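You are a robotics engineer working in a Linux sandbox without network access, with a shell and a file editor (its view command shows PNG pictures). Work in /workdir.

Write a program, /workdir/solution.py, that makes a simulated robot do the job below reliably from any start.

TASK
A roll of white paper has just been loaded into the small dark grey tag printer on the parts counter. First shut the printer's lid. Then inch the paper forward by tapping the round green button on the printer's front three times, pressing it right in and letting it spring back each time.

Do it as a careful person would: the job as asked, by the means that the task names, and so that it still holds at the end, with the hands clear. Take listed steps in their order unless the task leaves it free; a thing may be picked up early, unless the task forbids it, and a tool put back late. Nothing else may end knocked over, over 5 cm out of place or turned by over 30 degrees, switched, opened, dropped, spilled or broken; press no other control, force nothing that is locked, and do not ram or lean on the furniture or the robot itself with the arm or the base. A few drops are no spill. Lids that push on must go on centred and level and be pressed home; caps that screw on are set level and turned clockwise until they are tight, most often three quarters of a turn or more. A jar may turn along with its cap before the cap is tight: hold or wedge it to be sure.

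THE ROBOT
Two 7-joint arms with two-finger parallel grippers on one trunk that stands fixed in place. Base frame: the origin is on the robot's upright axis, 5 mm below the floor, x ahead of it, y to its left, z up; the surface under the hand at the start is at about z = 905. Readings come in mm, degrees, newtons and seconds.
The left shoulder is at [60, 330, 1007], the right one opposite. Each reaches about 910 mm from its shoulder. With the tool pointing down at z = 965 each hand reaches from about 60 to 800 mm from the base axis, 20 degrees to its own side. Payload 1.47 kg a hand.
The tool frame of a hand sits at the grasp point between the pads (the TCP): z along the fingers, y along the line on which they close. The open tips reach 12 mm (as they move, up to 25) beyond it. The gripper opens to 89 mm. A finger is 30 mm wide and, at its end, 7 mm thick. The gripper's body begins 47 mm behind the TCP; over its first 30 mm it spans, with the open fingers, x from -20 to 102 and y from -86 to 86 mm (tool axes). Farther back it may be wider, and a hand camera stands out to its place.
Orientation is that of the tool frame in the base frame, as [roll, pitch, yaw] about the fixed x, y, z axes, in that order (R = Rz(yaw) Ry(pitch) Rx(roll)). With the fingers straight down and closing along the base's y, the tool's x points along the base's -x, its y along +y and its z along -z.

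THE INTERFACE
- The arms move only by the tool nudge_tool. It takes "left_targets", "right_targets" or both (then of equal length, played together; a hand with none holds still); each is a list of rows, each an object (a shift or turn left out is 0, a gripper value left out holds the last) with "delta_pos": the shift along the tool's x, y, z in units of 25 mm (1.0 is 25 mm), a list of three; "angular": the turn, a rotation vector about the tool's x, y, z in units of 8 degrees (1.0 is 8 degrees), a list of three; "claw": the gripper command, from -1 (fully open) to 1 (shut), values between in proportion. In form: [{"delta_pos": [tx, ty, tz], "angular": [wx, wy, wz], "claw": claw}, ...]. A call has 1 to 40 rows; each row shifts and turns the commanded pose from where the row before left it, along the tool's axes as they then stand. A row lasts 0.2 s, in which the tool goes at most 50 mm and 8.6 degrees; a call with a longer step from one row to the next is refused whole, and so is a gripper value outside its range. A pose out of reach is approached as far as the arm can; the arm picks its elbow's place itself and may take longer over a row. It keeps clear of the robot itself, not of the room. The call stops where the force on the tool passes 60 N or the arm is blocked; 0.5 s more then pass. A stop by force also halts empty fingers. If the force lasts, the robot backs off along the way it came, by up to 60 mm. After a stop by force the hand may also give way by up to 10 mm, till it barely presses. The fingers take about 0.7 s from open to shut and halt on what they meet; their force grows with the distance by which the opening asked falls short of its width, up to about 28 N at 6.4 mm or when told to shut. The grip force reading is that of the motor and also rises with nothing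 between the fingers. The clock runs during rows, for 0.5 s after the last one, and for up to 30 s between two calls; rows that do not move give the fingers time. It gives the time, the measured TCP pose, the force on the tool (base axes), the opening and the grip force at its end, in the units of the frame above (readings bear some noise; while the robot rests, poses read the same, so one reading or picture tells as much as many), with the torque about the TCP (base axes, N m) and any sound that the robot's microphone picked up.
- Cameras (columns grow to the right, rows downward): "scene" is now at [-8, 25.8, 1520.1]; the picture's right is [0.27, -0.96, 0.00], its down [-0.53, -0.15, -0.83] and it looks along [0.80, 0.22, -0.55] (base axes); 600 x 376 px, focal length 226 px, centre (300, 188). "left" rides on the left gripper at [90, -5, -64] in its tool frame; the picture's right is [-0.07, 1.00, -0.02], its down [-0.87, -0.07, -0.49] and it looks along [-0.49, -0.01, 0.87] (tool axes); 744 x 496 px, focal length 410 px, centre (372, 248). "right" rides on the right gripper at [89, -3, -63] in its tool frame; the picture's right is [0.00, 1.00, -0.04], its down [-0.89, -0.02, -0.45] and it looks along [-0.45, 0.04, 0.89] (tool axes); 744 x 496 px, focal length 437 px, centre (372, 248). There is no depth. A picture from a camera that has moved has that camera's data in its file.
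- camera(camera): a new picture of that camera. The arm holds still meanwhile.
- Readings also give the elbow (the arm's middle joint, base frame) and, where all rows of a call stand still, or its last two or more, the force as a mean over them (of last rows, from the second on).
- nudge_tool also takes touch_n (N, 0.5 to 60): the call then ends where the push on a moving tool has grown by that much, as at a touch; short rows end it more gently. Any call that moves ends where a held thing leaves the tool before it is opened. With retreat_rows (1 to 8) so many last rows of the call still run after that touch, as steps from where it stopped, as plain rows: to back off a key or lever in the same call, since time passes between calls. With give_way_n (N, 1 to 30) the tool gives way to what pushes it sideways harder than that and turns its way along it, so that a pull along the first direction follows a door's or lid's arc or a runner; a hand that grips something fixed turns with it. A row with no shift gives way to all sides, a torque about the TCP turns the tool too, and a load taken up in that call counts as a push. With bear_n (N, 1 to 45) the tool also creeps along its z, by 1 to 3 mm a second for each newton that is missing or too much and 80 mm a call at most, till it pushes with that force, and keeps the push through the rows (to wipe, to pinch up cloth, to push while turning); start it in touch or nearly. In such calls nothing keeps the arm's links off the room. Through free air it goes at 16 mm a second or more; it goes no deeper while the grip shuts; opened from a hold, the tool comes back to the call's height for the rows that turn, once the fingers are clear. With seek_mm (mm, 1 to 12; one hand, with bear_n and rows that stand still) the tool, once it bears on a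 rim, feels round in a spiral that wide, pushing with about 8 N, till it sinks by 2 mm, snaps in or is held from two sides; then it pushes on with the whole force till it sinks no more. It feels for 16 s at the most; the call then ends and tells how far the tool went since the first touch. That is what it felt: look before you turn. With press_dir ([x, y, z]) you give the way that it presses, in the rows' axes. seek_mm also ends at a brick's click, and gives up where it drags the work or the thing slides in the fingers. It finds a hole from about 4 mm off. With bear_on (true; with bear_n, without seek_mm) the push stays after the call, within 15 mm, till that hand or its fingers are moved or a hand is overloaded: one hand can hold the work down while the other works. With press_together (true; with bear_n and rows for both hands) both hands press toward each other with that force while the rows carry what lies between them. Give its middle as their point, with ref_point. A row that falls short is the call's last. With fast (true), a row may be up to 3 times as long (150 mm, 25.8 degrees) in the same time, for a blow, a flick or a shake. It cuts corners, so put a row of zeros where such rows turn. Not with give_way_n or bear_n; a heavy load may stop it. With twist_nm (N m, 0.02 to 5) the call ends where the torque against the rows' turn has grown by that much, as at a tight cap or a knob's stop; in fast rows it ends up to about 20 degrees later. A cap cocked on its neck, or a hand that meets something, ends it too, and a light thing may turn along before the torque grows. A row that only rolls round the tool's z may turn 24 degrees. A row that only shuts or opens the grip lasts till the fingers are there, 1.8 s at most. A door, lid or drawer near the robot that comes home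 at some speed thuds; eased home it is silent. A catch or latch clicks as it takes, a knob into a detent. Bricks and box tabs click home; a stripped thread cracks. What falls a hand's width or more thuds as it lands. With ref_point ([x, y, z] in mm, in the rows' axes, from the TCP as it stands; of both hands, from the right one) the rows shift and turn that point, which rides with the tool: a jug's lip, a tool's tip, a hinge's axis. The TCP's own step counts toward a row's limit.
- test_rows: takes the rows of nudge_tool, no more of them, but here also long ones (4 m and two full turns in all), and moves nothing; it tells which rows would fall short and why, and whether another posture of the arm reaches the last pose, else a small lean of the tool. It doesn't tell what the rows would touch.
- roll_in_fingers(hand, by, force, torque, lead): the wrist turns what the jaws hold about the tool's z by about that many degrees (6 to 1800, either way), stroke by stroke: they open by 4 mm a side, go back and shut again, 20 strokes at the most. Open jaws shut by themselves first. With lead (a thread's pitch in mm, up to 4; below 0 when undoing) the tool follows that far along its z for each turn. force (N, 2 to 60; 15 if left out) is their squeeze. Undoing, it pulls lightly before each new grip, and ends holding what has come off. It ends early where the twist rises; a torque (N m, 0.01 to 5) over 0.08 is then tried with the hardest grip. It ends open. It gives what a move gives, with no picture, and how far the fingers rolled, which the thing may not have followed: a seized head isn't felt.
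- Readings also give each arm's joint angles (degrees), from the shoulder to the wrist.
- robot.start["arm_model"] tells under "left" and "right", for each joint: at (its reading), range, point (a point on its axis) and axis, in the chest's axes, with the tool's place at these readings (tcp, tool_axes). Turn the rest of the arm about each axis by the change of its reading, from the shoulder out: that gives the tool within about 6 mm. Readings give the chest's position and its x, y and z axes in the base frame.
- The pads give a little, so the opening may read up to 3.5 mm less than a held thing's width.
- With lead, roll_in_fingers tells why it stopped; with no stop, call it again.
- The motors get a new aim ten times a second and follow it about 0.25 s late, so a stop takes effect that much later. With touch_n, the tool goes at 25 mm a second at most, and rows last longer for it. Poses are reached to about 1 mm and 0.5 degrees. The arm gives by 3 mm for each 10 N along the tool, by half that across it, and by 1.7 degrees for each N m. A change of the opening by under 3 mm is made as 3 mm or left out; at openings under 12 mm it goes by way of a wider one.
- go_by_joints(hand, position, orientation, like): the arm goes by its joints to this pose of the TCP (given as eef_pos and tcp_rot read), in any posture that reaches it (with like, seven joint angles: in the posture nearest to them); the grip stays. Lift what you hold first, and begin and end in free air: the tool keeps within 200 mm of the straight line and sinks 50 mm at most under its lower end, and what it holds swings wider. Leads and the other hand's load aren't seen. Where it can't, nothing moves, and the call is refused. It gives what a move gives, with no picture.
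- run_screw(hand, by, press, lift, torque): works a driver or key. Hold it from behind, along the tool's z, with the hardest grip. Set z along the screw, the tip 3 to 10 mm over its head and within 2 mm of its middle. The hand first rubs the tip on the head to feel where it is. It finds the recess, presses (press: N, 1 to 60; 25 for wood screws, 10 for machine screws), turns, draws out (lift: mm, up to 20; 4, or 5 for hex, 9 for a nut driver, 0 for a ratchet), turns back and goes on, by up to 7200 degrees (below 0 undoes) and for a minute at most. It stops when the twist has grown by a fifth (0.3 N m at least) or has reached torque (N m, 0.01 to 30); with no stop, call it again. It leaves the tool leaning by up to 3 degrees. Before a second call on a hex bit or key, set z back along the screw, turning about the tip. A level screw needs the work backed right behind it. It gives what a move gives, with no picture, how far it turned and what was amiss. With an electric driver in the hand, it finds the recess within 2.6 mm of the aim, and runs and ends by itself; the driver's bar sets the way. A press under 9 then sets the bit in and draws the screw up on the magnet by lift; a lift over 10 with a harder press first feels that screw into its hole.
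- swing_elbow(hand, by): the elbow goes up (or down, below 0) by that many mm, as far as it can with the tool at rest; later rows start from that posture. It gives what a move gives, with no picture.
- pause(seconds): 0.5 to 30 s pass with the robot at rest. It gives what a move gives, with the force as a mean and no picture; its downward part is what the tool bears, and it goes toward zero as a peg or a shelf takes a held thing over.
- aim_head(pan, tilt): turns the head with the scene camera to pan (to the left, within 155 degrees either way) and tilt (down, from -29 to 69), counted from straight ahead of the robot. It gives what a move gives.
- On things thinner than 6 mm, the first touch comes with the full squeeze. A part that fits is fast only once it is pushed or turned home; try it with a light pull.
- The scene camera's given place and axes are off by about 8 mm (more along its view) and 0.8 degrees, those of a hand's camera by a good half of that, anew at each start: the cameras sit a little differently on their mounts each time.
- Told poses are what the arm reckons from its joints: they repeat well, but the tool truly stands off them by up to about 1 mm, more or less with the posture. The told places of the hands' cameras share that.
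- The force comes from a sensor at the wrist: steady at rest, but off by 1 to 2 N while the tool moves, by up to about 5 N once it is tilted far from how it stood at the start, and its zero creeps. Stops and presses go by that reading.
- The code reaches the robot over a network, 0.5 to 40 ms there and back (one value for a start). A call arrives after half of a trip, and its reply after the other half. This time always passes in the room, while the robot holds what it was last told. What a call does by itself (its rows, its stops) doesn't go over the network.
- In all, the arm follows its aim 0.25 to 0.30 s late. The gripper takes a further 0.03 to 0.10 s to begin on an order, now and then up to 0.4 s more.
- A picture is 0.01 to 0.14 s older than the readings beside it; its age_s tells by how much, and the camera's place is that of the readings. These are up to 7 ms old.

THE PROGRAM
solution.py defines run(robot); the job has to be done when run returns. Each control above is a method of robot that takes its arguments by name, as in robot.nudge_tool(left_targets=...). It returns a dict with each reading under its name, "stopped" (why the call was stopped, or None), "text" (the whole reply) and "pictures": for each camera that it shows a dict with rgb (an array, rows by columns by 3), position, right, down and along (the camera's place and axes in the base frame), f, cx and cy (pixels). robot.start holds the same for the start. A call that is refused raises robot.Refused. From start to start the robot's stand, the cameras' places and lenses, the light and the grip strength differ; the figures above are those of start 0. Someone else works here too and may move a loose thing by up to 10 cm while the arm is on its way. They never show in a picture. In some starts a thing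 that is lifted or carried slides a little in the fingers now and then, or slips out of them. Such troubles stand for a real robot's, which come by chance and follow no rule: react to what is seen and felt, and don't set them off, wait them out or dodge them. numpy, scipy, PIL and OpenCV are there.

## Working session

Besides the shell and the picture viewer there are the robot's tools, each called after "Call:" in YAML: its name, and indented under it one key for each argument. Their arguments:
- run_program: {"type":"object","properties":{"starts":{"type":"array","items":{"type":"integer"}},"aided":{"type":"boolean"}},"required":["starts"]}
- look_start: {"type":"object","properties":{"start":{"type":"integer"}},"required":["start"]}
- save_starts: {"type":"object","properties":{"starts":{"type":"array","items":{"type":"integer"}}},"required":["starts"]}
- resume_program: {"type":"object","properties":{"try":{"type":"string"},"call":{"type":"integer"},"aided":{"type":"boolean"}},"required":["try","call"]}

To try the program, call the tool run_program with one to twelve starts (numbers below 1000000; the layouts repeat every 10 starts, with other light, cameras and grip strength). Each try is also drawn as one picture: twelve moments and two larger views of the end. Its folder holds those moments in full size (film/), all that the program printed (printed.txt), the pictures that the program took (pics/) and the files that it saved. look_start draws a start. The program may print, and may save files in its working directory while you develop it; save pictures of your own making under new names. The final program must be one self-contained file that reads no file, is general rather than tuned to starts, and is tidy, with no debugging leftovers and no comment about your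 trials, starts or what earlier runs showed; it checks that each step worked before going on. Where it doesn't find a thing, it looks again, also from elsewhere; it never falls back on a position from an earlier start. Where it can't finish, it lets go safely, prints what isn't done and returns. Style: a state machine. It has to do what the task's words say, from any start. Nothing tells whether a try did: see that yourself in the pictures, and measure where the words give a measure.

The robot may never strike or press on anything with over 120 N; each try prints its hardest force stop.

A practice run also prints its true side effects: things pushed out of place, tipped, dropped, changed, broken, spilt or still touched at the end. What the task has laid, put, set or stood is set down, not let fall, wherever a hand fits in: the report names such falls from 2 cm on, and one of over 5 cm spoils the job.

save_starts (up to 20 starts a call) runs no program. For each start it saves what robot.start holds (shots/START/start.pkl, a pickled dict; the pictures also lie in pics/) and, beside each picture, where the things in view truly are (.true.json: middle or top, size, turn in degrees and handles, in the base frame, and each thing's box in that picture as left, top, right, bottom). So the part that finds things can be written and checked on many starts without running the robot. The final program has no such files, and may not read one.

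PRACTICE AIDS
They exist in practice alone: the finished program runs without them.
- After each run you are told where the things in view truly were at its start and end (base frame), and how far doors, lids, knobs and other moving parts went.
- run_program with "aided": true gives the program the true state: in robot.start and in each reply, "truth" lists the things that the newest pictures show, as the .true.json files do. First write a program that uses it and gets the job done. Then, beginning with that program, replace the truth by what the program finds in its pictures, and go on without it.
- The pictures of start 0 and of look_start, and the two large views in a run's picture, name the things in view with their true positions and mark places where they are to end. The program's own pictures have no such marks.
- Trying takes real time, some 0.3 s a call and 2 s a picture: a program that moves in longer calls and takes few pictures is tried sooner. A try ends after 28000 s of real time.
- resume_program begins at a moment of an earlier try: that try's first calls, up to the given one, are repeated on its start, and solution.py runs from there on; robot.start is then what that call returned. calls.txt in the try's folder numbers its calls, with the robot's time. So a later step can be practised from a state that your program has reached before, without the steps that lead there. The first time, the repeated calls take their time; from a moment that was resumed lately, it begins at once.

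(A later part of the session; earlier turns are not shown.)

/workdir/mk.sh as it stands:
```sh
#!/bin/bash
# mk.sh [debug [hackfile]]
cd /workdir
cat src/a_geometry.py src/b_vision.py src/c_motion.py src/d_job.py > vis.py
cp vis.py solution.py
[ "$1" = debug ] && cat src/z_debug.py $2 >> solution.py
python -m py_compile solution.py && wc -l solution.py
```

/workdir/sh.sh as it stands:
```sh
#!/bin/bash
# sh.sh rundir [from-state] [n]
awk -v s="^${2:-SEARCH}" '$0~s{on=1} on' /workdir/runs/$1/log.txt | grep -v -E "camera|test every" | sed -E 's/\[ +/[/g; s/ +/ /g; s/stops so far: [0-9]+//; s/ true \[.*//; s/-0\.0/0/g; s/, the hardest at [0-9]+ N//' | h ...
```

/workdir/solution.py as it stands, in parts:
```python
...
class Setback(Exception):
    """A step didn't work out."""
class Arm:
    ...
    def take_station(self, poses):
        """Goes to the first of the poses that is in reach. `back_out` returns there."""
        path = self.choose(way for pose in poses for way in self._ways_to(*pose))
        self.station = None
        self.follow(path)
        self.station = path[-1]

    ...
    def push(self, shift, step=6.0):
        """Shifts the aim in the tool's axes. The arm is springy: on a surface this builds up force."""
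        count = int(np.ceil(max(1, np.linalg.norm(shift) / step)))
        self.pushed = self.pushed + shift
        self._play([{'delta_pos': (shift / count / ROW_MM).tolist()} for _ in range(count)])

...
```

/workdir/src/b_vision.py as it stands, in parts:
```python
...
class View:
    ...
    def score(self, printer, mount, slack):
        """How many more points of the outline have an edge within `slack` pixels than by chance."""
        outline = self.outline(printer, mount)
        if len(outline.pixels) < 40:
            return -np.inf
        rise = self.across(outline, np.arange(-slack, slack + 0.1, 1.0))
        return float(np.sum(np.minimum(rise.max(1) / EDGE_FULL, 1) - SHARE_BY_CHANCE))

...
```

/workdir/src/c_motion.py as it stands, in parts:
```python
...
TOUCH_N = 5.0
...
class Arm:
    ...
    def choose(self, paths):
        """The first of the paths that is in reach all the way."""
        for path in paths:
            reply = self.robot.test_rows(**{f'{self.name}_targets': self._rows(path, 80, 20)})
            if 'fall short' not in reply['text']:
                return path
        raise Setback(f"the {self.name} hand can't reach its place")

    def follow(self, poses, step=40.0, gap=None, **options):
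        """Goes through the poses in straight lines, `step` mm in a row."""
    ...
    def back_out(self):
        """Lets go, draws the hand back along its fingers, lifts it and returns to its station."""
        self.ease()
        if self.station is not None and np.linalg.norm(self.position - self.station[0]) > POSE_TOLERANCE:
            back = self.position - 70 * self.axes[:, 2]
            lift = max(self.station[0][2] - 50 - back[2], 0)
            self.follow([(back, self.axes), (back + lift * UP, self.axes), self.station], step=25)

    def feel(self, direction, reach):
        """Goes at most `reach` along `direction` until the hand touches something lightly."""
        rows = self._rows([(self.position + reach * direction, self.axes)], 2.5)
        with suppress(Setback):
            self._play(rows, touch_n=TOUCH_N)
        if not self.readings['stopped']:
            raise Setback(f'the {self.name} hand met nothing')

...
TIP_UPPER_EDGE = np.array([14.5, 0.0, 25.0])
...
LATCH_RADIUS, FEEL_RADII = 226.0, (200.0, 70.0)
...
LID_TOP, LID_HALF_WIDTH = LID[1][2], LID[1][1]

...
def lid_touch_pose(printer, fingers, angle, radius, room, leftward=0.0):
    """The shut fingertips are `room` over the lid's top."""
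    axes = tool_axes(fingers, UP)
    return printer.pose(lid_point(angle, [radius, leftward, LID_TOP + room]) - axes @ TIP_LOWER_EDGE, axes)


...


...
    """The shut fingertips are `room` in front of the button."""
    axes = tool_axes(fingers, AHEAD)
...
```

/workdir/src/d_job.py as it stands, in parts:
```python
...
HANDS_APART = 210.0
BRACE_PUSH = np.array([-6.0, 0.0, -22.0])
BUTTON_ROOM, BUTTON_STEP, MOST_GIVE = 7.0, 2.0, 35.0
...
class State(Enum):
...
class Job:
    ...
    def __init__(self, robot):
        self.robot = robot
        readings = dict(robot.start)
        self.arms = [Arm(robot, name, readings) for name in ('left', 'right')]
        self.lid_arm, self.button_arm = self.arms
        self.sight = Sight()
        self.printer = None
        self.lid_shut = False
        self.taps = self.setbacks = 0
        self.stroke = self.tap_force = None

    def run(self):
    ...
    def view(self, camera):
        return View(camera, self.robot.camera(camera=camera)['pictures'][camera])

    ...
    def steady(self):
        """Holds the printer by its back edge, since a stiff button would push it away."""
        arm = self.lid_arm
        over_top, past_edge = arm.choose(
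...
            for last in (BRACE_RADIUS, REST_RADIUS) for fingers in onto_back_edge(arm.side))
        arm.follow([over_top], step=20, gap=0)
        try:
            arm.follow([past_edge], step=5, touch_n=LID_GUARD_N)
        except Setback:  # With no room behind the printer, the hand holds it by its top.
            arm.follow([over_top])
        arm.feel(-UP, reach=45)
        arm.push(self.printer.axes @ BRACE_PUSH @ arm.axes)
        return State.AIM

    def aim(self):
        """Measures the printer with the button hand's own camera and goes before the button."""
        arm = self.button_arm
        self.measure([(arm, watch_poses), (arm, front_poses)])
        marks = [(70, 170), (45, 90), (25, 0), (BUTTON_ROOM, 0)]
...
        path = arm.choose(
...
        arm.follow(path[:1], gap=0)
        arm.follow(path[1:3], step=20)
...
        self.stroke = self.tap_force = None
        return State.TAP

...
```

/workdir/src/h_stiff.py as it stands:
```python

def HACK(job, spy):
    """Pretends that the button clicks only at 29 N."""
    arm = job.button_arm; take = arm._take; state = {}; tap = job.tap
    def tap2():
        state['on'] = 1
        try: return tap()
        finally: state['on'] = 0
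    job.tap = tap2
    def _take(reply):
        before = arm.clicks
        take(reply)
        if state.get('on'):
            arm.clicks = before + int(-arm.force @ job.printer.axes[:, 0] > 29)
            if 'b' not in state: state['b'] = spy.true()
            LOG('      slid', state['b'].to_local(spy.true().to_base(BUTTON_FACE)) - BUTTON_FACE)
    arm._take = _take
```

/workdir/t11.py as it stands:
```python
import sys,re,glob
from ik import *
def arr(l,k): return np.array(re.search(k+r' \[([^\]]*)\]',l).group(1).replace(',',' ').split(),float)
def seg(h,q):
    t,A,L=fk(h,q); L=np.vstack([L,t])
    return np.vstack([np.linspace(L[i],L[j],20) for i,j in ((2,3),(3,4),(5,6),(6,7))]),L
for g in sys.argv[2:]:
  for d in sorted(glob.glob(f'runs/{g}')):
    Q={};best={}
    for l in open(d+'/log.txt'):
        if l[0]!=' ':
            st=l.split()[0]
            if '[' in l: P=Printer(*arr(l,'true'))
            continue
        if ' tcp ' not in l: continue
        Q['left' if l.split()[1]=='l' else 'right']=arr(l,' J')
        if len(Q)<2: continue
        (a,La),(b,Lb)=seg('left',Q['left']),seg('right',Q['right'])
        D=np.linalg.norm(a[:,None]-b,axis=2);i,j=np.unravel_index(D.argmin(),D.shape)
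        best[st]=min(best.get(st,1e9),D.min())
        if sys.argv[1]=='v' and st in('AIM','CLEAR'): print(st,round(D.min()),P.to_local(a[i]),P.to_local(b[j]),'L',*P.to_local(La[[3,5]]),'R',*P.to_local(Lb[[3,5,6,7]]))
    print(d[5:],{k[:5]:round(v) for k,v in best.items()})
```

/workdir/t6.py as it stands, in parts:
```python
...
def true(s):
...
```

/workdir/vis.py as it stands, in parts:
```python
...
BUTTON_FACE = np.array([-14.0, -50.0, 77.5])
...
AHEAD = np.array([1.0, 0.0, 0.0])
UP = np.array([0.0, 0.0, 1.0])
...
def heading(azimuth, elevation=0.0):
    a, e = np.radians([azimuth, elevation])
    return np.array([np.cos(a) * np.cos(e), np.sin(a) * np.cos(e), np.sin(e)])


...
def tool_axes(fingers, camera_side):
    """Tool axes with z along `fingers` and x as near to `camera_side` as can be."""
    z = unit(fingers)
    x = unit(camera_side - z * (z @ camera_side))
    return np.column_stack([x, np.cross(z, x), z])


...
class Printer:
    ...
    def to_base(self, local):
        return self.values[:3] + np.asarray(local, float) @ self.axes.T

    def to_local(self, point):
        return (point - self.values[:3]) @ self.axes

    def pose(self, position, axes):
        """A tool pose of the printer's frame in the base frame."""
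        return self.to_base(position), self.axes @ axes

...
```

```bash
cd /workdir && python - <<'E'
p='src/c_motion.py'; s=open(p).read()
old=s[s.index("def button_pose"):]
s=s.replace(old,'''def brace_pose(printer, fingers, radius):
    """The shut fingers slope down over the shut lid, their pads in line with the button."""
    return lid_touch_pose(printer, fingers, 0, radius, 12, BUTTON_FACE[1] + 20 * fingers[1])


def button_pose(printer, fingers, room, above=0.0, leftward=0.0):
    """The shut fingertips are `room` in front of the button."""
    axes = tool_axes(fingers, AHEAD)
    return printer.pose(BUTTON_FACE + [-room, leftward, above] - axes @ TIP_UPPER_EDGE, axes)
''')
s=s.replace("REST_RADIUS, BRACE_RADIUS, BRACE_LEFTWARD = 60.0, -14.0, -64.0\n","REST_RADIUS, BRACE_RADIUS = 60.0, -14.0\n")
open(p,'w').write(s)
p='src/d_job.py'; s=open(p).read()
s=s.replace("[lid_touch_pose(self.printer, fingers, 0, radius, 12, BRACE_LEFTWARD) for radius in (REST_RADIUS, last)]","[brace_pose(self.printer, fingers, radius) for radius in (REST_RADIUS, last)]")
old=s[s.index("        marks = [(70, 170)"):s.index("        self.stroke = self.tap_force = None\n        return State.TAP")]
s=s.replace(old,'''        marks = [(70, 170), (45, 90), (25, 0), (BUTTON_ROOM, 0)]
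        leeway = (-15, 0, 22 * self.lid_arm.side)  # Only tested: deeper, and nearer the other arm.
        path = arm.choose(
            [button_pose(self.printer, heading(slant, pitch), *mark) for mark in (*marks, leeway)]
            for slant, pitch in ((-30, -55), (-15, -55), (0, -55), (-30, -45), (10, -50)))
        arm.follow(path[:1], gap=0)
        arm.follow(path[1:3], step=20)
        arm.follow(path[3:4], step=3, touch_n=TOUCH_N)
''')
open(p,'w').write(s)
E
./mk.sh debug
```

```text
955 solution.py
```

Call:
run_program:
  starts: [30,101,32,33,34,35,36,7,38,39]
  aided: true

```text
start 30: the program ran to its end; ended at 109 s after 63 calls; force stops 0; side effects: none; picture: runs/028_start30/film.png
truly, at the start (base frame, mm): printer lid middle [771.0, 32.0, 1134.0], turned to 95.0 degrees (shut 0.0, open 95.0); print button middle [530.0, -7.0, 982.0], slid to -0.0 (shut 0.0, open 4.0); delivered oil filter middle [356.0, -141.0, 960.0], turned -90.0 degrees; brake cleaner can cap middle [600.0, -145.0, 1096.0], turned 173.0 degrees; scale pan middle [595.0, -371.0, 962.0], slid to -0.0 (shut 0.0, open 3.0); core scale middle [595.0, -371.0, 930.0], turned -93.0 degrees; brake cleaner can middle [600.0, -145.0, 1003.0], turned 173.0 degrees; delivered brake pads box middle [341.0, 91.0, 945.0], turned -101.0 degrees
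truly, at the end (base frame, mm): printer lid middle [648.0, 39.0, 1023.0], turned to -0.0 degrees (shut 0.0, open 95.0); print button middle [529.0, -6.0, 982.0], slid to -0.0 (shut 0.0, open 4.0); delivered brake pads box middle [341.0, 91.0, 945.0], turned -101.0 degrees; brake cleaner can cap middle [600.0, -145.0, 1096.0], turned 173.0 degrees; delivered oil filter middle [356.0, -141.0, 960.0], turned -90.0 degrees; brake cleaner can middle [600.0, -145.0, 1003.0], turned 173.0 degrees; tag printer middle [590.0, 41.0, 960.0], turned -93.0 degrees; roll of tag paper middle [655.0, 38.0, 953.0], turned -93.0 degrees; tag printer's cord middle [733.0, -57.0, 921.0]
truly, parts that move: printer lid turns from 0 (shut) to 95 (open) degrees: 95 at the start, -0 to 95 on the way, -0 at the end; print button slides from 0 (shut) to 4 (open) mm: -0 at the start, -0 to 4 on the way, -0 at the end; scale pan slides from 0 (shut) to 3 (open) mm: -0 at the start, -0 to -0 on the way, -0 at the end
cal [-5.3  3.2  4.3  0.3  0.2]
cal [ 1.  -0.4  0.2  0.   0. ]
Done: the lid is shut and the button was tapped 3 times.

start 101: the program ran to its end; ended at 121 s after 72 calls; force stops 0; side effects: none; picture: runs/028_start101/film.png
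truly, at the start (base frame, mm): printer lid middle [779.0, 66.0, 1121.0], turned to 88.5 degrees (shut 0.0, open 95.0); print button middle [554.0, 10.0, 968.0], slid to -0.0 (shut 0.0, open 4.0); delivered oil filter middle [341.0, -100.0, 946.0], turned -45.0 degrees; delivered brake pads box middle [343.0, 75.0, 929.0], turned -87.0 degrees
truly, at the end (base frame, mm): printer lid middle [668.0, 65.0, 1009.0], turned to -0.0 degrees (shut 0.0, open 95.0); print button middle [553.0, 12.0, 968.0], slid to -0.0 (shut 0.0, open 4.0); delivered brake pads box middle [343.0, 75.0, 929.0], turned -87.0 degrees; delivered oil filter middle [341.0, -100.0, 946.0], turned -45.0 degrees; tag printer middle [610.0, 64.0, 946.0], turned -89.0 degrees; roll of tag paper middle [675.0, 66.0, 938.0], turned -89.0 degrees; tag printer's cord middle [760.0, -25.0, 907.0]; scale pan middle [614.0, -310.0, 948.0], slid to -0.0 (shut 0.0, open 3.0)
truly, parts that move: printer lid turns from 0 (shut) to 95 (open) degrees: 88.5 at the start, -0 to 88.5 on the way, -0 at the end; print button slides from 0 (shut) to 4 (open) mm: -0 at the start, -0 to 4 on the way, -0 at the end; scale pan slides from 0 (shut) to 3 (open) mm: -0 at the start, -0 to -0 on the way, -0 at the end
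cal [ 1.1 -1.3 -1.4  0.1 -0.2]
cal [-1.6 -1.5  0.8  0.1  0. ]
Done: the lid is shut and the button was tapped 3 times.

start 32: the program ran to its end; ended at 110 s after 65 calls; force stops 0; side effects: none; picture: runs/028_start32/film.png
truly, at the start (base frame, mm): printer lid middle [875.0, 195.0, 1124.0], turned to 95.0 degrees (shut 0.0, open 95.0); print button middle [762.0, -22.0, 972.0], slid to -0.0 (shut 0.0, open 4.0)
truly, at the end (base frame, mm): printer lid middle [797.0, 99.0, 1013.0], turned to -0.0 degrees (shut 0.0, open 95.0); print button middle [761.0, -23.0, 972.0], slid to -0.0 (shut 0.0, open 4.0); oil filter middle [727.0, -183.0, 950.0], turned 97.0 degrees; delivered brake pads box middle [548.0, -98.0, 933.0], turned -63.0 degrees; delivered oil filter middle [770.0, -316.0, 950.0], turned -55.0 degrees; tag printer middle [760.0, 55.0, 950.0], turned -40.0 degrees; roll of tag paper middle [801.0, 105.0, 942.0], turned -40.0 degrees; scale pan middle [1033.0, -166.0, 952.0], slid to -0.0 (shut 0.0, open 3.0); tag printer's cord middle [924.0, 110.0, 911.0]
truly, parts that move: printer lid turns from 0 (shut) to 95 (open) degrees: 95 at the start, -0 to 95 on the way, -0 at the end; print button slides from 0 (shut) to 4 (open) mm: -0 at the start, -0 to 4 on the way, -0 at the end; scale pan slides from 0 (shut) to 3 (open) mm: -0 at the start, -0 to -0 on the way, -0 at the end
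cal [ 0.  -0.8 -4.6 -0.1 -0.1]
cal [ 0.9 -0.6  0.6  0.4  0.1]
Done: the lid is shut and the button was tapped 3 times.

start 33: the program ran to its end; ended at 110 s after 64 calls; force stops 0; side effects: none; picture: runs/028_start33/film.png
truly, at the start (base frame, mm): printer lid middle [827.0, 90.0, 1139.0], turned to 88.9 degrees (shut 0.0, open 95.0); print button middle [605.0, 20.0, 987.0], slid to -0.0 (shut 0.0, open 4.0); delivered oil filter middle [433.0, -134.0, 964.0], turned -51.0 degrees; delivered brake pads box middle [392.0, 48.0, 947.0], turned -72.0 degrees; scale pan middle [679.0, -273.0, 967.0], slid to -0.0 (shut 0.0, open 3.0)
truly, at the end (base frame, mm): printer lid middle [714.0, 81.0, 1027.0], turned to -0.0 degrees (shut 0.0, open 95.0); print button middle [602.0, 21.0, 987.0], slid to -0.0 (shut 0.0, open 4.0); delivered brake pads box middle [392.0, 48.0, 947.0], turned -72.0 degrees; delivered oil filter middle [433.0, -134.0, 964.0], turned -51.0 degrees; tag printer middle [657.0, 76.0, 964.0], turned -85.0 degrees; roll of tag paper middle [722.0, 81.0, 957.0], turned -85.0 degrees; scale pan middle [679.0, -273.0, 967.0], slid to -0.0 (shut 0.0, open 3.0); tag printer's cord middle [813.0, -3.0, 926.0]; core scale middle [679.0, -273.0, 934.0], turned -97.0 degrees
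truly, parts that move: printer lid turns from 0 (shut) to 95 (open) degrees: 88.9 at the start, -0 to 88.9 on the way, -0 at the end; print button slides from 0 (shut) to 4 (open) mm: -0 at the start, -0 to 4 on the way, -0 at the end; scale pan slides from 0 (shut) to 3 (open) mm: -0 at the start, -0 to -0 on the way, -0 at the end
cal [ 2.5 -1.5 -0.9 -0.3 -0.5]
cal [-0.4 -0.6  0.2 -0.1  0. ]
Done: the lid is shut and the button was tapped 3 times.

start 34: the program ran to its end; ended at 114 s after 68 calls; force stops 0; side effects: none; picture: runs/028_start34/film.png
truly, at the start (base frame, mm): printer lid middle [838.0, 95.0, 1130.0], turned to 87.8 degrees (shut 0.0, open 95.0); print button middle [616.0, 33.0, 978.0], slid to -0.0 (shut 0.0, open 4.0); penetrant can cap middle [571.0, -99.0, 1091.0], turned 10.0 degrees; delivered brake pads box middle [391.0, 124.0, 939.0], turned -97.0 degrees; delivered oil filter middle [442.0, -174.0, 955.0], turned -95.0 degrees
truly, at the end (base frame, mm): printer lid middle [728.0, 90.0, 1018.0], turned to -0.0 degrees (shut 0.0, open 95.0); print button middle [613.0, 34.0, 978.0], slid to -0.0 (shut 0.0, open 4.0); penetrant can cap middle [571.0, -99.0, 1091.0], turned 10.0 degrees; penetrant can middle [571.0, -99.0, 998.0], turned 10.0 degrees; delivered brake pads box middle [391.0, 124.0, 939.0], turned -97.0 degrees; delivered oil filter middle [442.0, -174.0, 955.0], turned -95.0 degrees; tag printer middle [670.0, 87.0, 955.0], turned -87.0 degrees; roll of tag paper middle [735.0, 90.0, 948.0], turned -87.0 degrees; tag printer's cord middle [822.0, 2.0, 917.0]
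truly, parts that move: printer lid turns from 0 (shut) to 95 (open) degrees: 87.8 at the start, -0 to 87.8 on the way, -0 at the end; print button slides from 0 (shut) to 4 (open) mm: -0 at the start, -0 to 4 on the way, -0 at the end; scale pan slides from 0 (shut) to 3 (open) mm: -0 at the start, -0 to -0 on the way, -0 at the end
cal [ 0.1 -0.9  0.  -0.  -0.4]
cal [-0.2 -2.2  0.2  0.2  0. ]
Done: the lid is shut and the button was tapped 3 times.

start 35: the program ran to its end; ended at 110 s after 65 calls; force stops 0; side effects: none; picture: runs/028_start35/film.png
truly, at the start (base frame, mm): printer lid middle [827.0, 52.0, 1125.0], turned to 89.0 degrees (shut 0.0, open 95.0); print button middle [598.0, 6.0, 973.0], slid to -0.0 (shut 0.0, open 4.0); delivered oil filter middle [387.0, -193.0, 950.0], turned -52.0 degrees; delivered brake pads box middle [368.0, 118.0, 935.0], turned -85.0 degrees
truly, at the end (base frame, mm): printer lid middle [714.0, 54.0, 1013.0], turned to -0.0 degrees (shut 0.0, open 95.0); print button middle [596.0, 7.0, 973.0], slid to -0.0 (shut 0.0, open 4.0); delivered brake pads box middle [368.0, 118.0, 935.0], turned -85.0 degrees; delivered oil filter middle [387.0, -193.0, 950.0], turned -52.0 degrees; tag printer middle [657.0, 56.0, 950.0], turned -91.0 degrees; roll of tag paper middle [722.0, 54.0, 943.0], turned -91.0 degrees; scale pan middle [674.0, -273.0, 953.0], slid to -0.0 (shut 0.0, open 3.0); tag printer's cord middle [802.0, -39.0, 912.0]
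truly, parts that move: printer lid turns from 0 (shut) to 95 (open) degrees: 89 at the start, -0 to 89 on the way, -0 at the end; print button slides from 0 (shut) to 4 (open) mm: -0 at the start, -0 to 4 on the way, -0 at the end; scale pan slides from 0 (shut) to 3 (open) mm: -0 at the start, -0 to -0 on the way, -0 at the end
cal [ 0.2 -0.5 -0.4 -0.1  0.1]
cal [-0.7 -0.6  0.2  0.2  0. ]
CLEAR: the left hand fell short
Done: the lid is shut and the button was tapped 3 times.

start 36: the program ran to its end; ended at 113 s after 65 calls; force stops 0; side effects: none; picture: runs/028_start36/film.png
truly, at the start (base frame, mm): printer lid middle [802.0, 198.0, 1121.0], turned to 95.0 degrees (shut 0.0, open 95.0); print button middle [670.0, -8.0, 969.0], slid to -0.0 (shut 0.0, open 4.0); brake cleaner can cap middle [591.0, -161.0, 1082.0], turned 128.0 degrees; delivered brake pads box middle [442.0, -105.0, 930.0], turned -34.0 degrees
truly, at the end (base frame, mm): printer lid middle [715.0, 109.0, 1010.0], turned to -0.0 degrees (shut 0.0, open 95.0); print button middle [668.0, -9.0, 969.0], slid to -0.0 (shut 0.0, open 4.0); brake cleaner can cap middle [591.0, -161.0, 1082.0], turned 128.0 degrees; brake cleaner can middle [591.0, -161.0, 990.0], turned 128.0 degrees; delivered brake pads box middle [442.0, -105.0, 930.0], turned -34.0 degrees; delivered oil filter middle [683.0, -243.0, 947.0], turned -74.0 degrees; tag printer middle [674.0, 68.0, 947.0], turned -45.0 degrees; roll of tag paper middle [720.0, 115.0, 939.0], turned -45.0 degrees; tag printer's cord middle [843.0, 109.0, 908.0]
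truly, parts that move: printer lid turns from 0 (shut) to 95 (open) degrees: 95 at the start, -0 to 95 on the way, -0 at the end; print button slides from 0 (shut) to 4 (open) mm: -0 at the start, -0 to 4 on the way, -0 at the end; scale pan slides from 0 (shut) to 3 (open) mm: -0 at the start, -0 to -0 on the way, -0 at the end
cal [-1.7 -0.7 -3.   0.  -0.4]
cal [-0.4  0.7  1.  -0.3  0.1]
Done: the lid is shut and the button was tapped 3 times.

start 7: the program ran to its end; ended at 117 s after 68 calls; force stops 0; side effects: none; picture: runs/028_start7/film.png
truly, at the start (base frame, mm): printer lid middle [826.0, 46.0, 1123.0], turned to 95.0 degrees (shut 0.0, open 95.0); print button middle [592.0, -25.0, 971.0], slid to -0.0 (shut 0.0, open 4.0); delivered oil filter middle [374.0, -170.0, 948.0], turned -117.0 degrees; delivered brake pads box middle [370.0, 13.0, 931.0], turned -67.0 degrees
truly, at the end (base frame, mm): printer lid middle [703.0, 35.0, 1011.0], turned to -0.0 degrees (shut 0.0, open 95.0); print button middle [591.0, -25.0, 971.0], slid to -0.0 (shut 0.0, open 4.0); delivered brake pads box middle [370.0, 13.0, 931.0], turned -67.0 degrees; delivered oil filter middle [374.0, -170.0, 948.0], turned -117.0 degrees; tag printer middle [645.0, 30.0, 948.0], turned -85.0 degrees; roll of tag paper middle [710.0, 36.0, 941.0], turned -85.0 degrees; tag printer's cord middle [800.0, -48.0, 910.0]
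truly, parts that move: printer lid turns from 0 (shut) to 95 (open) degrees: 95 at the start, -0 to 95 on the way, -0 at the end; print button slides from 0 (shut) to 4 (open) mm: -0 at the start, -0 to 4 on the way, -0 at the end; scale pan slides from 0 (shut) to 3 (open) mm: -0 at the start, -0 to -0 on the way, -0 at the end
cal [ 0.8 -0.9 -3.1  0.2 -0.9]
cal [-0.4 -0.2 -0.   0.4  0. ]
Done: the lid is shut and the button was tapped 3 times.

start 38: the program ran to its end; ended at 117 s after 67 calls; force stops 0; side effects: none; picture: runs/028_start38/film.png
truly, at the start (base frame, mm): printer lid middle [810.0, 50.0, 1137.0], turned to 95.0 degrees (shut 0.0, open 95.0); print button middle [566.0, 29.0, 985.0], slid to -0.0 (shut 0.0, open 4.0); delivered oil filter middle [405.0, -75.0, 962.0], turned -98.0 degrees; scale pan middle [618.0, -310.0, 965.0], slid to -0.0 (shut 0.0, open 3.0); core scale middle [618.0, -310.0, 932.0], turned -102.0 degrees; delivered brake pads box middle [371.0, 161.0, 946.0], turned -106.0 degrees
truly, at the end (base frame, mm): printer lid middle [685.0, 65.0, 1025.0], turned to -0.0 degrees (shut 0.0, open 95.0); print button middle [564.0, 30.0, 985.0], slid to -0.0 (shut 0.0, open 4.0); delivered oil filter middle [405.0, -75.0, 962.0], turned -98.0 degrees; delivered brake pads box middle [371.0, 161.0, 946.0], turned -106.0 degrees; tag printer middle [628.0, 72.0, 962.0], turned -97.0 degrees; roll of tag paper middle [693.0, 64.0, 955.0], turned -97.0 degrees; tag printer's cord middle [764.0, -37.0, 924.0]
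truly, parts that move: printer lid turns from 0 (shut) to 95 (open) degrees: 95 at the start, -0 to 95 on the way, -0 at the end; print button slides from 0 (shut) to 4 (open) mm: -0 at the start, -0 to 4 on the way, -0 at the end; scale pan slides from 0 (shut) to 3 (open) mm: -0 at the start, -0 to -0 on the way, -0 at the end
cal [ 1.8 -3.4 -2.3 -0.  -0. ]
cal [-1.6  0.6  0.1 -0.2  0. ]
CLEAR: the left hand fell short
Done: the lid is shut and the button was tapped 3 times.

start 39: the program ran to its end; ended at 106 s after 64 calls; force stops 0; side effects: none; picture: runs/028_start39/film.png
truly, at the start (base frame, mm): printer lid middle [813.0, 27.0, 1133.0], turned to 92.4 degrees (shut 0.0, open 95.0); print button middle [575.0, -7.0, 980.0], slid to -0.0 (shut 0.0, open 4.0); penetrant can cap middle [547.0, -125.0, 1093.0], turned -133.0 degrees; delivered oil filter middle [376.0, -103.0, 958.0], turned -81.0 degrees; delivered brake pads box middle [344.0, 65.0, 941.0], turned -97.0 degrees; penetrant can middle [547.0, -125.0, 1001.0], turned -133.0 degrees
truly, at the end (base frame, mm): printer lid middle [693.0, 36.0, 1021.0], turned to -0.0 degrees (shut 0.0, open 95.0); print button middle [572.0, -5.0, 980.0], slid to -0.0 (shut 0.0, open 4.0); penetrant can cap middle [547.0, -125.0, 1093.0], turned -133.0 degrees; penetrant can middle [547.0, -125.0, 1001.0], turned -133.0 degrees; delivered oil filter middle [376.0, -103.0, 958.0], turned -81.0 degrees; delivered brake pads box middle [344.0, 65.0, 941.0], turned -97.0 degrees; tag printer middle [635.0, 40.0, 958.0], turned -94.0 degrees; roll of tag paper middle [700.0, 36.0, 951.0], turned -94.0 degrees; tag printer's cord middle [777.0, -62.0, 919.0]
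truly, parts that move: printer lid turns from 0 (shut) to 95 (open) degrees: 92.4 at the start, -0 to 92.4 on the way, -0 at the end; print button slides from 0 (shut) to 4 (open) mm: -0 at the start, -0 to 4 on the way, -0 at the end; scale pan slides from 0 (shut) to 3 (open) mm: -0 at the start, -0 to -0 on the way, -0 at the end
cal [ 2.7 -2.6 -0.8 -0.  -0.7]
cal [0.3 0.5 1.3 0.2 0. ]
CLEAR: the left hand fell short
Done: the lid is shut and the button was tapped 3 times.
```

```bash
cd /workdir && python summ.py '028_*' | sed -E 's/ +/ /g; s/TAP:click/c/g; s/LATCH:click/L/' | cut -c1-230; python t11.py s '028_*' | sed -E "s/'HOOK.*'STEAD': [0-9]+, //"; for s in 35 38 39; do ./sh.sh 028_start$s CLEAR 7 260; done
```

```text
028_start101 hook 38.1 rungs 3 felt 153.0 153.2 hold [13. -4. 18.] at [-47.9 92.2] 4.0@33N>-0.0 4.0@33N>-0.0 4.0@34N>-0.0 | L c c c
028_start30 hook 38.5 rungs 1 felt 152.4 152.5 hold [13. -3. 17.] at [-46. 91.7] 4.0@11N>-0.0 4.0@10N>-0.0 4.0@11N>-0.0 | L c c c
028_start32 hook 36.5 rungs 2 felt 152.8 152.9 hold [12. -8. 18.] at [-46.6 91.4] 4.0@14N>-0.0 4.0@12N>-0.0 4.0@14N>-0.0 | L c c c
028_start33 hook 38.8 rungs 1 felt 152.4 152.6 hold [16. -5. 18.] at [-44.7 91. ] 4.0@14N>-0.0 4.0@12N>-0.0 4.0@12N>-0.0 | L c c c
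028_start34 hook 38.4 rungs 2 felt 152.5 152.5 hold [16. -5. 17.] at [-50.2 91. ] 4.0@17N>-0.0 4.0@15N>-0.0 4.0@15N>-0.0 | L c c c STEADY:short AIM:short
028_start35 hook 37.9 rungs 2 felt 152.5 152.6 hold [14. -3. 16.] at [-45. 91.3] 4.0@8N>-0.0 4.0@8N>-0.0 4.0@7N>-0.0 | L c c c
028_start36 hook 36.8 rungs 3 felt 153.1 153.3 hold [ 9. -1. 18.] at [-44.1 91.8] 4.0@11N>-0.0 4.0@10N>-0.0 4.0@9N>-0.0 | L c c c
028_start38 hook 38.6 rungs 2 felt 152.3 152.5 hold [17. -2. 18.] at [-47.3 89.5] 4.0@7N>-0.0 4.0@7N>-0.0 4.0@8N>-0.0 | L c c c AIM:short
028_start39 hook 38.6 rungs 1 felt 153.5 153.6 hold [14. -2. 16.] at [-44.8 92.5] 4.0@8N>-0.0 4.0@8N>-0.0 4.0@7N>-0.0 | L c c c
028_start7 hook 38.2 rungs 3 felt 152.2 152.3 hold [13. -6. 20.] at [-46.1 91.2] 4.0@25N>-0.0 4.0@24N>-0.0 4.0@23N>-0.0 | L c c c
028_start101 {'SURVE': 308, 'AIM': 161, 'TAP': 148, 'CLEAR': 189}
028_start30 {'SURVE': 320, 'AIM': 163, 'TAP': 155, 'CLEAR': 185}
028_start32 {'SURVE': 254, 'AIM': 265, 'TAP': 254, 'CLEAR': 300}
028_start33 {'SURVE': 271, 'AIM': 150, 'TAP': 142, 'CLEAR': 198}
028_start34 {'SURVE': 279, 'AIM': 155, 'TAP': 155, 'CLEAR': 175}
028_start35 {'SURVE': 273, 'AIM': 142, 'TAP': 137, 'CLEAR': 191, 'RECOV': 303}
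028_start36 {'SURVE': 263, 'AIM': 237, 'TAP': 226, 'CLEAR': 297}
028_start38 {'SURVE': 294, 'AIM': 145, 'TAP': 142, 'CLEAR': 172, 'RECOV': 321}
028_start39 {'SURVE': 290, 'AIM': 141, 'TAP': 134, 'CLEAR': 190, 'RECOV': 317}
028_start7 {'SURVE': 296, 'AIM': 171, 'TAP': 158, 'CLEAR': 216}
CLEAR
 nu r 102.2 tcp [-151.1 -43.3 289.7] F [0.3 0.9 0.4] Fo [13 -3 16] J [29, -16, 23, 116, -48, 51, 75] lid 0 btn 0
 nu l 103.2 tcp [226.8 -54.4 140.4] F [-0.8 0.5 -0.6] Fo [0 1 0] J [18, 60, -5, 35, 54, 52, -67] lid 0 btn 0
 nu l 105.7 tcp [195.8 -5.2 283.6] F [-0.9 0.4 -1.1] Fo [0 1 0] J [12, 56, -4, 22, 47, 67, -55] lid 0 btn 0 left hand out of reach, approached as far as the arm can: row 8 (row 8: the arm is stretched; short by 10.0 mm and 0.0 degrees)
RECOVER
 nu l 109.6 tcp [-38.3 233.6 341.7] F [-0.7 0.4 -1.2] Fo [0 0 0] J [-6, -12, -11, 110, 67, 71, -92] lid 0 btn 0
CLEAR
 nu r 110.2 tcp [-147.5 -44.9 289.3] F [-0.2 -0.1 -0.1] Fo [15 -1 18] J [33, -9, 28, 106, -51, 67, 84] lid 0 btn 0
 nu l 111.1 tcp [232. -57.9 134.4] F [1. 0.5 -0.7] Fo [0 0 0] J [18, 53, -4, 46, 57, 55, -74] lid 0 btn 0
 nu l 113.6 tcp [202.6 -7. 280.5] F [0.9 0.6 -1.1] Fo [0 0 0] J [11, 54, -4, 21, 50, 74, -59] lid 0 btn 0 left hand out of reach, approached as far as the arm can: row 8 (row 8: the arm is stretched; short by 12.0 mm and 0.0 degrees)
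RECOVER
 nu l 117.2 tcp [-18.8 237. 343.3] F [1. 0.4 -0.9] Fo [0 0 0] J [-16, -3, -7, 98, 68, 83, -93] lid 0 btn 0
CLEAR
 nu r 98.8 tcp [-148.1 -44.8 292.2] F [-0.2 -0.7 0.2] Fo [13 -2 16] J [16, -20, 35, 116, -41, 54, 74] lid 0 btn 0
 nu l 99.8 tcp [233.6 -54.9 134.2] F [-1.2 0.9 -2.1] Fo [-1 0 0] J [19, 58, -4, 39, 53, 52, -68] lid 0 btn 0
 nu l 102.0 tcp [203.7 -4.9 275.6] F [-1.6 1.4 -1.5] Fo [0 0 0] J [13, 57, -2, 18, 45, 70, -54] lid 0 btn 0 left hand out of reach, approached as far as the arm can: row 8 (row 8: the arm is stretched; short by 18.0 mm and 0.0 degrees)
RECOVER
 nu l 105.6 tcp [-19.8 235.6 341.5] F [-1.5 1.7 -2.6] Fo [0 0 0] J [-9, -9, -8, 106, 68, 74, -92] lid 0 btn 0
```

```bash
cd /workdir && python - <<'E'
p='src/c_motion.py'; s=open(p).read()
old=s[s.index("            lift = max(self.station"):s.index("    def feel(")]
s=s.replace(old,'''            lifted = back + (self.station[0] - back) * [0.25, 0.25, 0.7]
            self.follow([(back, self.axes), (lifted, self.axes), self.station], step=25)

''')
open(p,'w').write(s)
p='src/d_job.py'; s=open(p).read()
s=s.replace("np.array([-6.0, 0.0, -22.0])","np.array([-4.5, 0.0, -22.0])")
open(p,'w').write(s)
open('src/h_push.py','w').write('''
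def HACK(job, spy):
    """Shoves the printer once, after a state."""
    key = round(spy.start['truth'][0]['pivot'][2] if isinstance(spy.start['truth'], list) else spy.true().z + 117.5)
    P = spy.true()
    plans = {562: ('survey', 110, 70), 610: ('hook_lid', 15, 55), 608: ('check_lid', 200, 45), 597: ('survey', 205, 80), 581: ('survey', 205, 60)}
    when, u, dist = plans[min(plans, key=lambda x: abs(x - P.x) + (0 if x not in (610, 608) else 5 * ((x == 610) != (P.yaw > 3))))]
    f = getattr(job, when); done = []
    def g():
        nxt = f()
        if not done:
            done.append(1); arm = job.arms[0]; P = spy.true(); was = (arm.position, arm.axes); st = arm.station
            ax = tool_axes(heading(-65, -38), UP)
            arm.back_out()
            arm.follow([P.pose([u, 140, 200], ax), P.pose([u, 125, 85], ax)], gap=0, step=25)
            arm.follow([P.pose([u, 104 - dist, 85], ax)], step=6)
            arm.follow([P.pose([u, 150, 95], ax), P.pose([u - 30, 170, 200], ax), st], step=20)
            if when != 'hook_lid': arm.follow([was], step=25)
            spy.camera(camera='right')
            print('shoved after', when, P.to_local(spy.true().to_base([110, 0, 0])) - [110, 0, 0], round(spy.true().yaw - P.yaw), 'yaw', round(spy.true().yaw))
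        return nxt
    setattr(job, when, g)
'''.replace("    key = round(spy.start['truth'][0]['pivot'][2] if isinstance(spy.start['truth'], list) else spy.true().z + 117.5)\n",""))
E
./mk.sh debug src/h_push.py
```

```text
976 solution.py
```

Call:
run_program:
  starts: [41,43,45,47,48]
  aided: true

```text
start 41: the program ran to its end; ended at 147 s after 88 calls; force stops 0; side effects: none; picture: runs/029_start41/film.png
truly, at the start (base frame, mm): printer lid middle [779.0, 66.0, 1121.0], turned to 88.5 degrees (shut 0.0, open 95.0); print button middle [554.0, 10.0, 968.0], slid to -0.0 (shut 0.0, open 4.0); delivered oil filter middle [341.0, -100.0, 946.0], turned -45.0 degrees; delivered brake pads box middle [343.0, 75.0, 929.0], turned -87.0 degrees
truly, at the end (base frame, mm): printer lid middle [666.0, 13.0, 1009.0], turned to -0.0 degrees (shut 0.0, open 95.0); print button middle [550.0, -39.0, 968.0], slid to -0.0 (shut 0.0, open 4.0); delivered oil filter middle [341.0, -100.0, 946.0], turned -45.0 degrees; delivered brake pads box middle [343.0, 75.0, 929.0], turned -87.0 degrees; tag printer middle [609.0, 12.0, 946.0], turned -89.0 degrees; scale pan middle [614.0, -310.0, 948.0], slid to -0.0 (shut 0.0, open 3.0); roll of tag paper middle [675.0, 22.0, 939.0], turned -88.0 degrees; core scale middle [614.0, -310.0, 916.0], turned -130.0 degrees
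truly, parts that move: printer lid turns from 0 (shut) to 95 (open) degrees: 88.5 at the start, -0 to 88.9 on the way, -0 at the end; print button slides from 0 (shut) to 4 (open) mm: -0 at the start, -0 to 4 on the way, -0 at the end; scale pan slides from 0 (shut) to 3 (open) mm: -0 at the start, -0 to -0 on the way, -0 at the end
cal [ 0.2 -1.1 -0.9  0.3 -0.1]
SURVEY: the left hand fell short
The left hand may not be clear: the left hand fell short
cal [ 0.8 -1.9 -2.   0.1 -0.1]
cal [-2.5 -1.5  0.1 -0.3 -0. ]
Done: the lid is shut and the button was tapped 3 times.

start 43: the program ran to its end; ended at 140 s after 84 calls; force stops 0; side effects: none; picture: runs/029_start43/film.png
truly, at the start (base frame, mm): printer lid middle [827.0, 90.0, 1139.0], turned to 88.9 degrees (shut 0.0, open 95.0); print button middle [605.0, 20.0, 987.0], slid to -0.0 (shut 0.0, open 4.0); delivered oil filter middle [433.0, -134.0, 964.0], turned -51.0 degrees; delivered brake pads box middle [392.0, 48.0, 947.0], turned -72.0 degrees; scale pan middle [679.0, -273.0, 967.0], slid to -0.0 (shut 0.0, open 3.0)
truly, at the end (base frame, mm): printer lid middle [719.0, 42.0, 1027.0], turned to -0.0 degrees (shut 0.0, open 95.0); print button middle [622.0, -39.0, 987.0], slid to -0.0 (shut 0.0, open 4.0); delivered oil filter middle [433.0, -134.0, 964.0], turned -51.0 degrees; delivered brake pads box middle [392.0, 48.0, 947.0], turned -72.0 degrees; scale pan middle [679.0, -273.0, 967.0], slid to -0.0 (shut 0.0, open 3.0); tag printer middle [664.0, 26.0, 964.0], turned -74.0 degrees; core scale middle [679.0, -273.0, 934.0], turned -97.0 degrees; roll of tag paper middle [727.0, 44.0, 958.0], turned -74.0 degrees
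truly, parts that move: printer lid turns from 0 (shut) to 95 (open) degrees: 88.9 at the start, -0 to 88.9 on the way, -0 at the end; print button slides from 0 (shut) to 4 (open) mm: -0 at the start, -0 to 4 on the way, -0 at the end; scale pan slides from 0 (shut) to 3 (open) mm: -0 at the start, -0 to -0 on the way, -0 at the end
cal [-2.5  1.2 -0.7  0.2  0.2]
shoved after hook_lid [  9.6 -38.6   0. ] 12 yaw 17
LOWER_LID: the printer has moved
cal [-2.2  0.   1.6  0.5  0.1]
cal [ 1.2 -0.5 -0.2  0.6  0. ]
Done: the lid is shut and the button was tapped 3 times.

start 45: the program ran to its end; ended at 125 s after 72 calls; force stops 0; side effects: none; picture: runs/029_start45/film.png
truly, at the start (base frame, mm): printer lid middle [827.0, 51.0, 1125.0], turned to 89.0 degrees (shut 0.0, open 95.0); print button middle [598.0, 6.0, 973.0], slid to -0.0 (shut 0.0, open 4.0); delivered oil filter middle [387.0, -193.0, 950.0], turned -52.0 degrees; delivered brake pads box middle [368.0, 118.0, 935.0], turned -85.0 degrees
truly, at the end (base frame, mm): printer lid middle [712.0, 24.0, 1013.0], turned to -0.0 degrees (shut 0.0, open 95.0); print button middle [587.0, -2.0, 973.0], slid to -0.0 (shut 0.0, open 4.0); delivered brake pads box middle [368.0, 118.0, 935.0], turned -85.0 degrees; delivered oil filter middle [387.0, -193.0, 950.0], turned -52.0 degrees; tag printer middle [655.0, 35.0, 950.0], turned -101.0 degrees; roll of tag paper middle [719.0, 23.0, 943.0], turned -101.0 degrees; scale pan middle [674.0, -273.0, 953.0], slid to -0.0 (shut 0.0, open 3.0); tag printer's cord middle [795.0, -69.0, 914.0]
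truly, parts that move: printer lid turns from 0 (shut) to 95 (open) degrees: 89 at the start, -0 to 89 on the way, -0 at the end; print button slides from 0 (shut) to 4 (open) mm: -0 at the start, -0 to 4 on the way, -0 at the end; scale pan slides from 0 (shut) to 3 (open) mm: -0 at the start, -0 to -0 on the way, -0 at the end
cal [ 3.6 -2.5 -2.7 -0.1 -0.1]
shoved after check_lid [ -1.2 -30.2   0. ] -10 yaw -11
cal [ 1.   0.3  0.2 -0.5  0. ]
Done: the lid is shut and the button was tapped 3 times.

start 47: the program ran to its end; ended at 150 s after 85 calls; force stops 0; side effects: none; picture: runs/029_start47/film.png
truly, at the start (base frame, mm): printer lid middle [826.0, 46.0, 1123.0], turned to 95.0 degrees (shut 0.0, open 95.0); print button middle [592.0, -25.0, 971.0], slid to -0.0 (shut 0.0, open 4.0); delivered oil filter middle [374.0, -170.0, 948.0], turned -117.0 degrees; delivered brake pads box middle [370.0, 13.0, 931.0], turned -67.0 degrees
truly, at the end (base frame, mm): printer lid middle [698.0, -5.0, 1011.0], turned to -0.0 degrees (shut 0.0, open 95.0); print button middle [578.0, -48.0, 971.0], slid to -0.0 (shut 0.0, open 4.0); delivered oil filter middle [374.0, -170.0, 948.0], turned -117.0 degrees; delivered brake pads box middle [370.0, 13.0, 931.0], turned -67.0 degrees; tag printer middle [641.0, -2.0, 948.0], turned -94.0 degrees; roll of tag paper middle [706.0, -6.0, 941.0], turned -94.0 degrees; scale pan middle [672.0, -360.0, 951.0], slid to -0.0 (shut 0.0, open 3.0)
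truly, parts that move: printer lid turns from 0 (shut) to 95 (open) degrees: 95 at the start, -0 to 95 on the way, -0 at the end; print button slides from 0 (shut) to 4 (open) mm: -0 at the start, -0 to 4 on the way, -0 at the end; scale pan slides from 0 (shut) to 3 (open) mm: -0 at the start, -0 to -0 on the way, -0 at the end
cal [ 3.3  0.1 -2.4 -0.2 -0.7]
SURVEY: the left hand fell short
The left hand may not be clear: the left hand fell short
cal [ 2.9 -1.2 -2.2  0.1 -0.5]
cal [-0.8  0.7  0.3  0.   0.1]
Done: the lid is shut and the button was tapped 3 times.

start 48: the program ran to its end; ended at 151 s after 88 calls; force stops 1, the hardest at 60 N; side effects: none; picture: runs/029_start48/film.png
truly, at the start (base frame, mm): printer lid middle [810.0, 50.0, 1137.0], turned to 95.0 degrees (shut 0.0, open 95.0); print button middle [566.0, 29.0, 985.0], slid to -0.0 (shut 0.0, open 4.0); delivered oil filter middle [405.0, -75.0, 962.0], turned -98.0 degrees; scale pan middle [618.0, -310.0, 965.0], slid to -0.0 (shut 0.0, open 3.0); core scale middle [618.0, -310.0, 932.0], turned -102.0 degrees; delivered brake pads box middle [371.0, 161.0, 946.0], turned -106.0 degrees
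truly, at the end (base frame, mm): printer lid middle [676.0, 31.0, 1025.0], turned to -0.0 degrees (shut 0.0, open 95.0); print button middle [550.0, 19.0, 985.0], slid to -0.0 (shut 0.0, open 4.0); delivered brake pads box middle [371.0, 161.0, 946.0], turned -106.0 degrees; delivered oil filter middle [405.0, -75.0, 962.0], turned -98.0 degrees; scale pan middle [618.0, -310.0, 965.0], slid to -0.0 (shut 0.0, open 3.0); tag printer middle [622.0, 48.0, 962.0], turned -108.0 degrees; core scale middle [618.0, -310.0, 932.0], turned -102.0 degrees
truly, parts that move: printer lid turns from 0 (shut) to 95 (open) degrees: 95 at the start, -0 to 95 on the way, -0 at the end; print button slides from 0 (shut) to 4 (open) mm: -0 at the start, -0 to 4 on the way, -0 at the end; scale pan slides from 0 (shut) to 3 (open) mm: -0 at the start, -0 to -0 on the way, -0 at the end
cal [ 2.1 -1.9 -2.7 -0.  -0.3]
shoved after survey [ -5.6 -34.7   0. ] -11 yaw -18
HOOK_LID: the printer has moved
cal [ 0.3  0.9 -3.4 -0.3 -0.5]
cal [-0.7 -0.3 -1.2 -0.5  0.1]
Done: the lid is shut and the button was tapped 3 times.
```

```bash
cd /workdir && for s in 41 47; do grep -B1 "out of reach" runs/029_start$s/log.txt | sed -E 's/\[ +/[/g; s/ +/ /g' | cut -c1-270; done; grep -B4 -A2 "passed its limit" runs/029_start48/log.txt | sed -E 's/\[ +/[/g; s/ +/ /g' | cut -c1-250;  python summ.py '029_*' | sed -E 's/ +/ /g; s/TAP:click/c/g; s/LATCH:click/L/' | cut -c1-230; python t11.py s '029_*' | sed -E "s/'HOOK.*'STEAD': [0-9]+, //"
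```

```text
 nu r 81.2 tcp [-7.5 -3. 169.7] F [0.5 0.2 0.3] Fo [0 0 0] J [54, 6, -17, 109, 2, 25, -1] lid 4.9 btn -0.0
LATCH_LID true [575.4 63.4 907.5 -17.6 4.9]
 nu r 85.2 tcp [-6.8 -2.4 172.1] F [0.5 0.1 -0.3] Fo [0 1 0] J [54, 6, -16, 109, 2, 25, -1] lid 2.6 btn -0.0 a touch in row 10; it went on from row 16
 nu r 90.2 tcp [-7.2 -3.2 169.1] F [0.5 -0. -0.6] Fo [0 0 0] J [53, 5, -16, 112, 2, 21, 0] lid 2.6 btn -0.0 a touch in row 19; it went on from row 24
 nu r 95.9 tcp [-8.8 -4.2 149.9] F [-0.7 -0.7 0.6] Fo [0 0 0] J [52, 6, -14, 117, 3, 12, -1] lid -0.0 btn -0.0 heard: click stops so far: 1, the hardest at 60 N stopped in row 26 (right hand): the force on the tool passed its limit at 60 N (the readi
 nu r 96.8 tcp [-6.4 -2.8 198. ] F [0.8 0.2 -0.1] Fo [0 0 0] J [52, 5, -14, 105, 1, 30, 0] lid -0.0 btn -0.0 stops so far: 1, the hardest at 60 N
CHECK_LID true [575.4 63.4 907.5 -17.6 -0. ]
029_start41 hook 38.3 rungs 2 felt 152.3 152.5 hold [13. -5. 18.] at [-48.4 91.5] 4.0@34N>-0.0 4.0@36N>-0.0 4.0@34N>-0.0 | L c c c
029_start43 hook 37.5 rungs 1 felt 151.9 152.2 hold [ 5. -1. 12.] at [-45.7 90.9] 4.0@11N>-0.0 4.0@10N>-0.0 4.0@12N>-0.0 | L c c c
029_start45 hook 38.5 rungs 1 felt 152.5 152.6 hold [ 9. -1. 19.] at [-46.5 91.4] 4.0@14N>-0.0 4.0@13N>-0.0 4.0@13N>-0.0 | L c c c STEADY:short AIM:short
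029_start47 hook 38.7 rungs 3 felt 152.5 152.6 hold [12. -4. 17.] at [-44.5 90.9] 4.0@15N>-0.0 4.0@16N>-0.0 4.0@15N>-0.0 | L c c c STEADY:short
029_start48 hook 37.4 rungs 3 felt 151.1 151.1 hold [ 9. 2. 18.] at [-45.3 90.2] 4.0@15N>-0.0 4.0@14N>-0.0 4.0@13N>-0.0 | L c c c
029_start41 {'SURVE': 296, 'RECOV': 508, 'AIM': 174, 'TAP': 160, 'CLEAR': 273}
029_start43 {'SURVE': 282, 'AIM': 205, 'TAP': 197, 'CLEAR': 289}
029_start45 {'SURVE': 280, 'AIM': 142, 'TAP': 139, 'CLEAR': 165}
029_start47 {'SURVE': 286, 'RECOV': 477, 'AIM': 131, 'TAP': 128, 'CLEAR': 260}
029_start48 {'SURVE': 293, 'AIM': 227, 'TAP': 234, 'CLEAR': 343}
```

```bash
cd /workdir && grep -rhoE "the hardest at [0-9]+ N" runs/*/log.txt runs/*/printed.txt runs/*/calls.txt 2>/dev/null | sort | uniq -c; grep -lE "the hardest at" runs/*/log.txt | tr '\n' ' '; cat src/d_job.py | sed -n 1,20p; python -m pyflakes vis.py 2>&1 | head; awk 'length>110' vis.py
```

```text
    186 the hardest at 60 N
runs/011_start7/log.txt runs/015_start7/log.txt runs/026_start102/log.txt runs/029_start48/log.txt 

# ---------------------------------------------------------------------------
# The job.
# ---------------------------------------------------------------------------
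TAPS = 3
MOST_SETBACKS = 6
MOVED_MM, LEVEL_MM = 7.0, 3.2
LID_STEEP, LID_OVER_CATCH = 55.0, 5.0
LID_GUARD_N = 12.0
LATCH_FORCES_N = (10.0, 25.0, 45.0, 50.0)
HANDS_APART = 210.0
BRACE_PUSH = np.array([-4.5, 0.0, -22.0])
BUTTON_ROOM, BUTTON_STEP, MOST_GIVE = 7.0, 2.0, 35.0
AHEAD_N_PER_MM, SIDEWAYS_N_PER_MM = 2.6, 1.8
BUTTON_LIMIT_N, STOP_PER_CLICK_FORCE, FIRM_N = 46.0, 1.4, 3.0


class State(Enum):
    SEARCH = auto()
python3.13: No module named pyflakes
                printer = max(map(printer.with_lid, angles), key=lambda p: view.score(p, mount, slack / 2 - 1))
            arm.take_station([(position + elsewhere, axes) for position, axes in make_poses(self.printer, arm.side)
```

```bash
cd /workdir && python - <<'E'
p='src/b_vision.py'; s=open(p).read()
s=s.replace("""                printer = max(map(printer.with_lid, angles), key=lambda p: view.score(p, mount, slack / 2 - 1))
""","""                printer = max(map(printer.with_lid, angles),
                              key=lambda trial: view.score(trial, mount, slack / 2 - 1))
""")
open(p,'w').write(s)
p='src/d_job.py'; s=open(p).read()
s=s.replace("""            arm.take_station([(position + elsewhere, axes) for position, axes in make_poses(self.printer, arm.side)
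""","""            arm.take_station([(position + elsewhere, axes)
                              for position, axes in make_poses(self.printer, arm.side)
""")
s=s.replace("""        arm.push(self.printer.axes @ BRACE_PUSH @ arm.axes)
""","""        idle = arm.force
        arm.push(self.printer.axes @ BRACE_PUSH @ arm.axes)
        if (arm.force - idle) @ UP < TOUCH_N:
            raise Setback("the hand doesn't bear on the printer")
""")
open(p,'w').write(s)
E
./mk.sh; python - <<'E'
import re,collections
s=open('/workdir/solution.py').read()
c=collections.Counter(re.findall(r'[A-Za-z_]\w+',s))
print([n for n in set(re.findall(r'\b[A-Z][A-Z_]{2,}\b',s))|set(re.findall(r'def (\w+)',s))|set(re.findall(r'import (\w+)',s)) if c[n]<2])
print(re.findall(r'\n{4,}',s), 'open(' in s)
E
cp solution.py good_v2.py
```

```text
899 solution.py
['lower_lid', 'survey', 'search', 'tap', 'recover', 'CHAIN_APPROX_NONE', 'steady', 'hook_lid', 'TCP', 'check_lid', 'numpy', 'RETR_EXTERNAL', 'latch_lid', 'INTER_LINEAR']
['\n\n\n\n'] False
```

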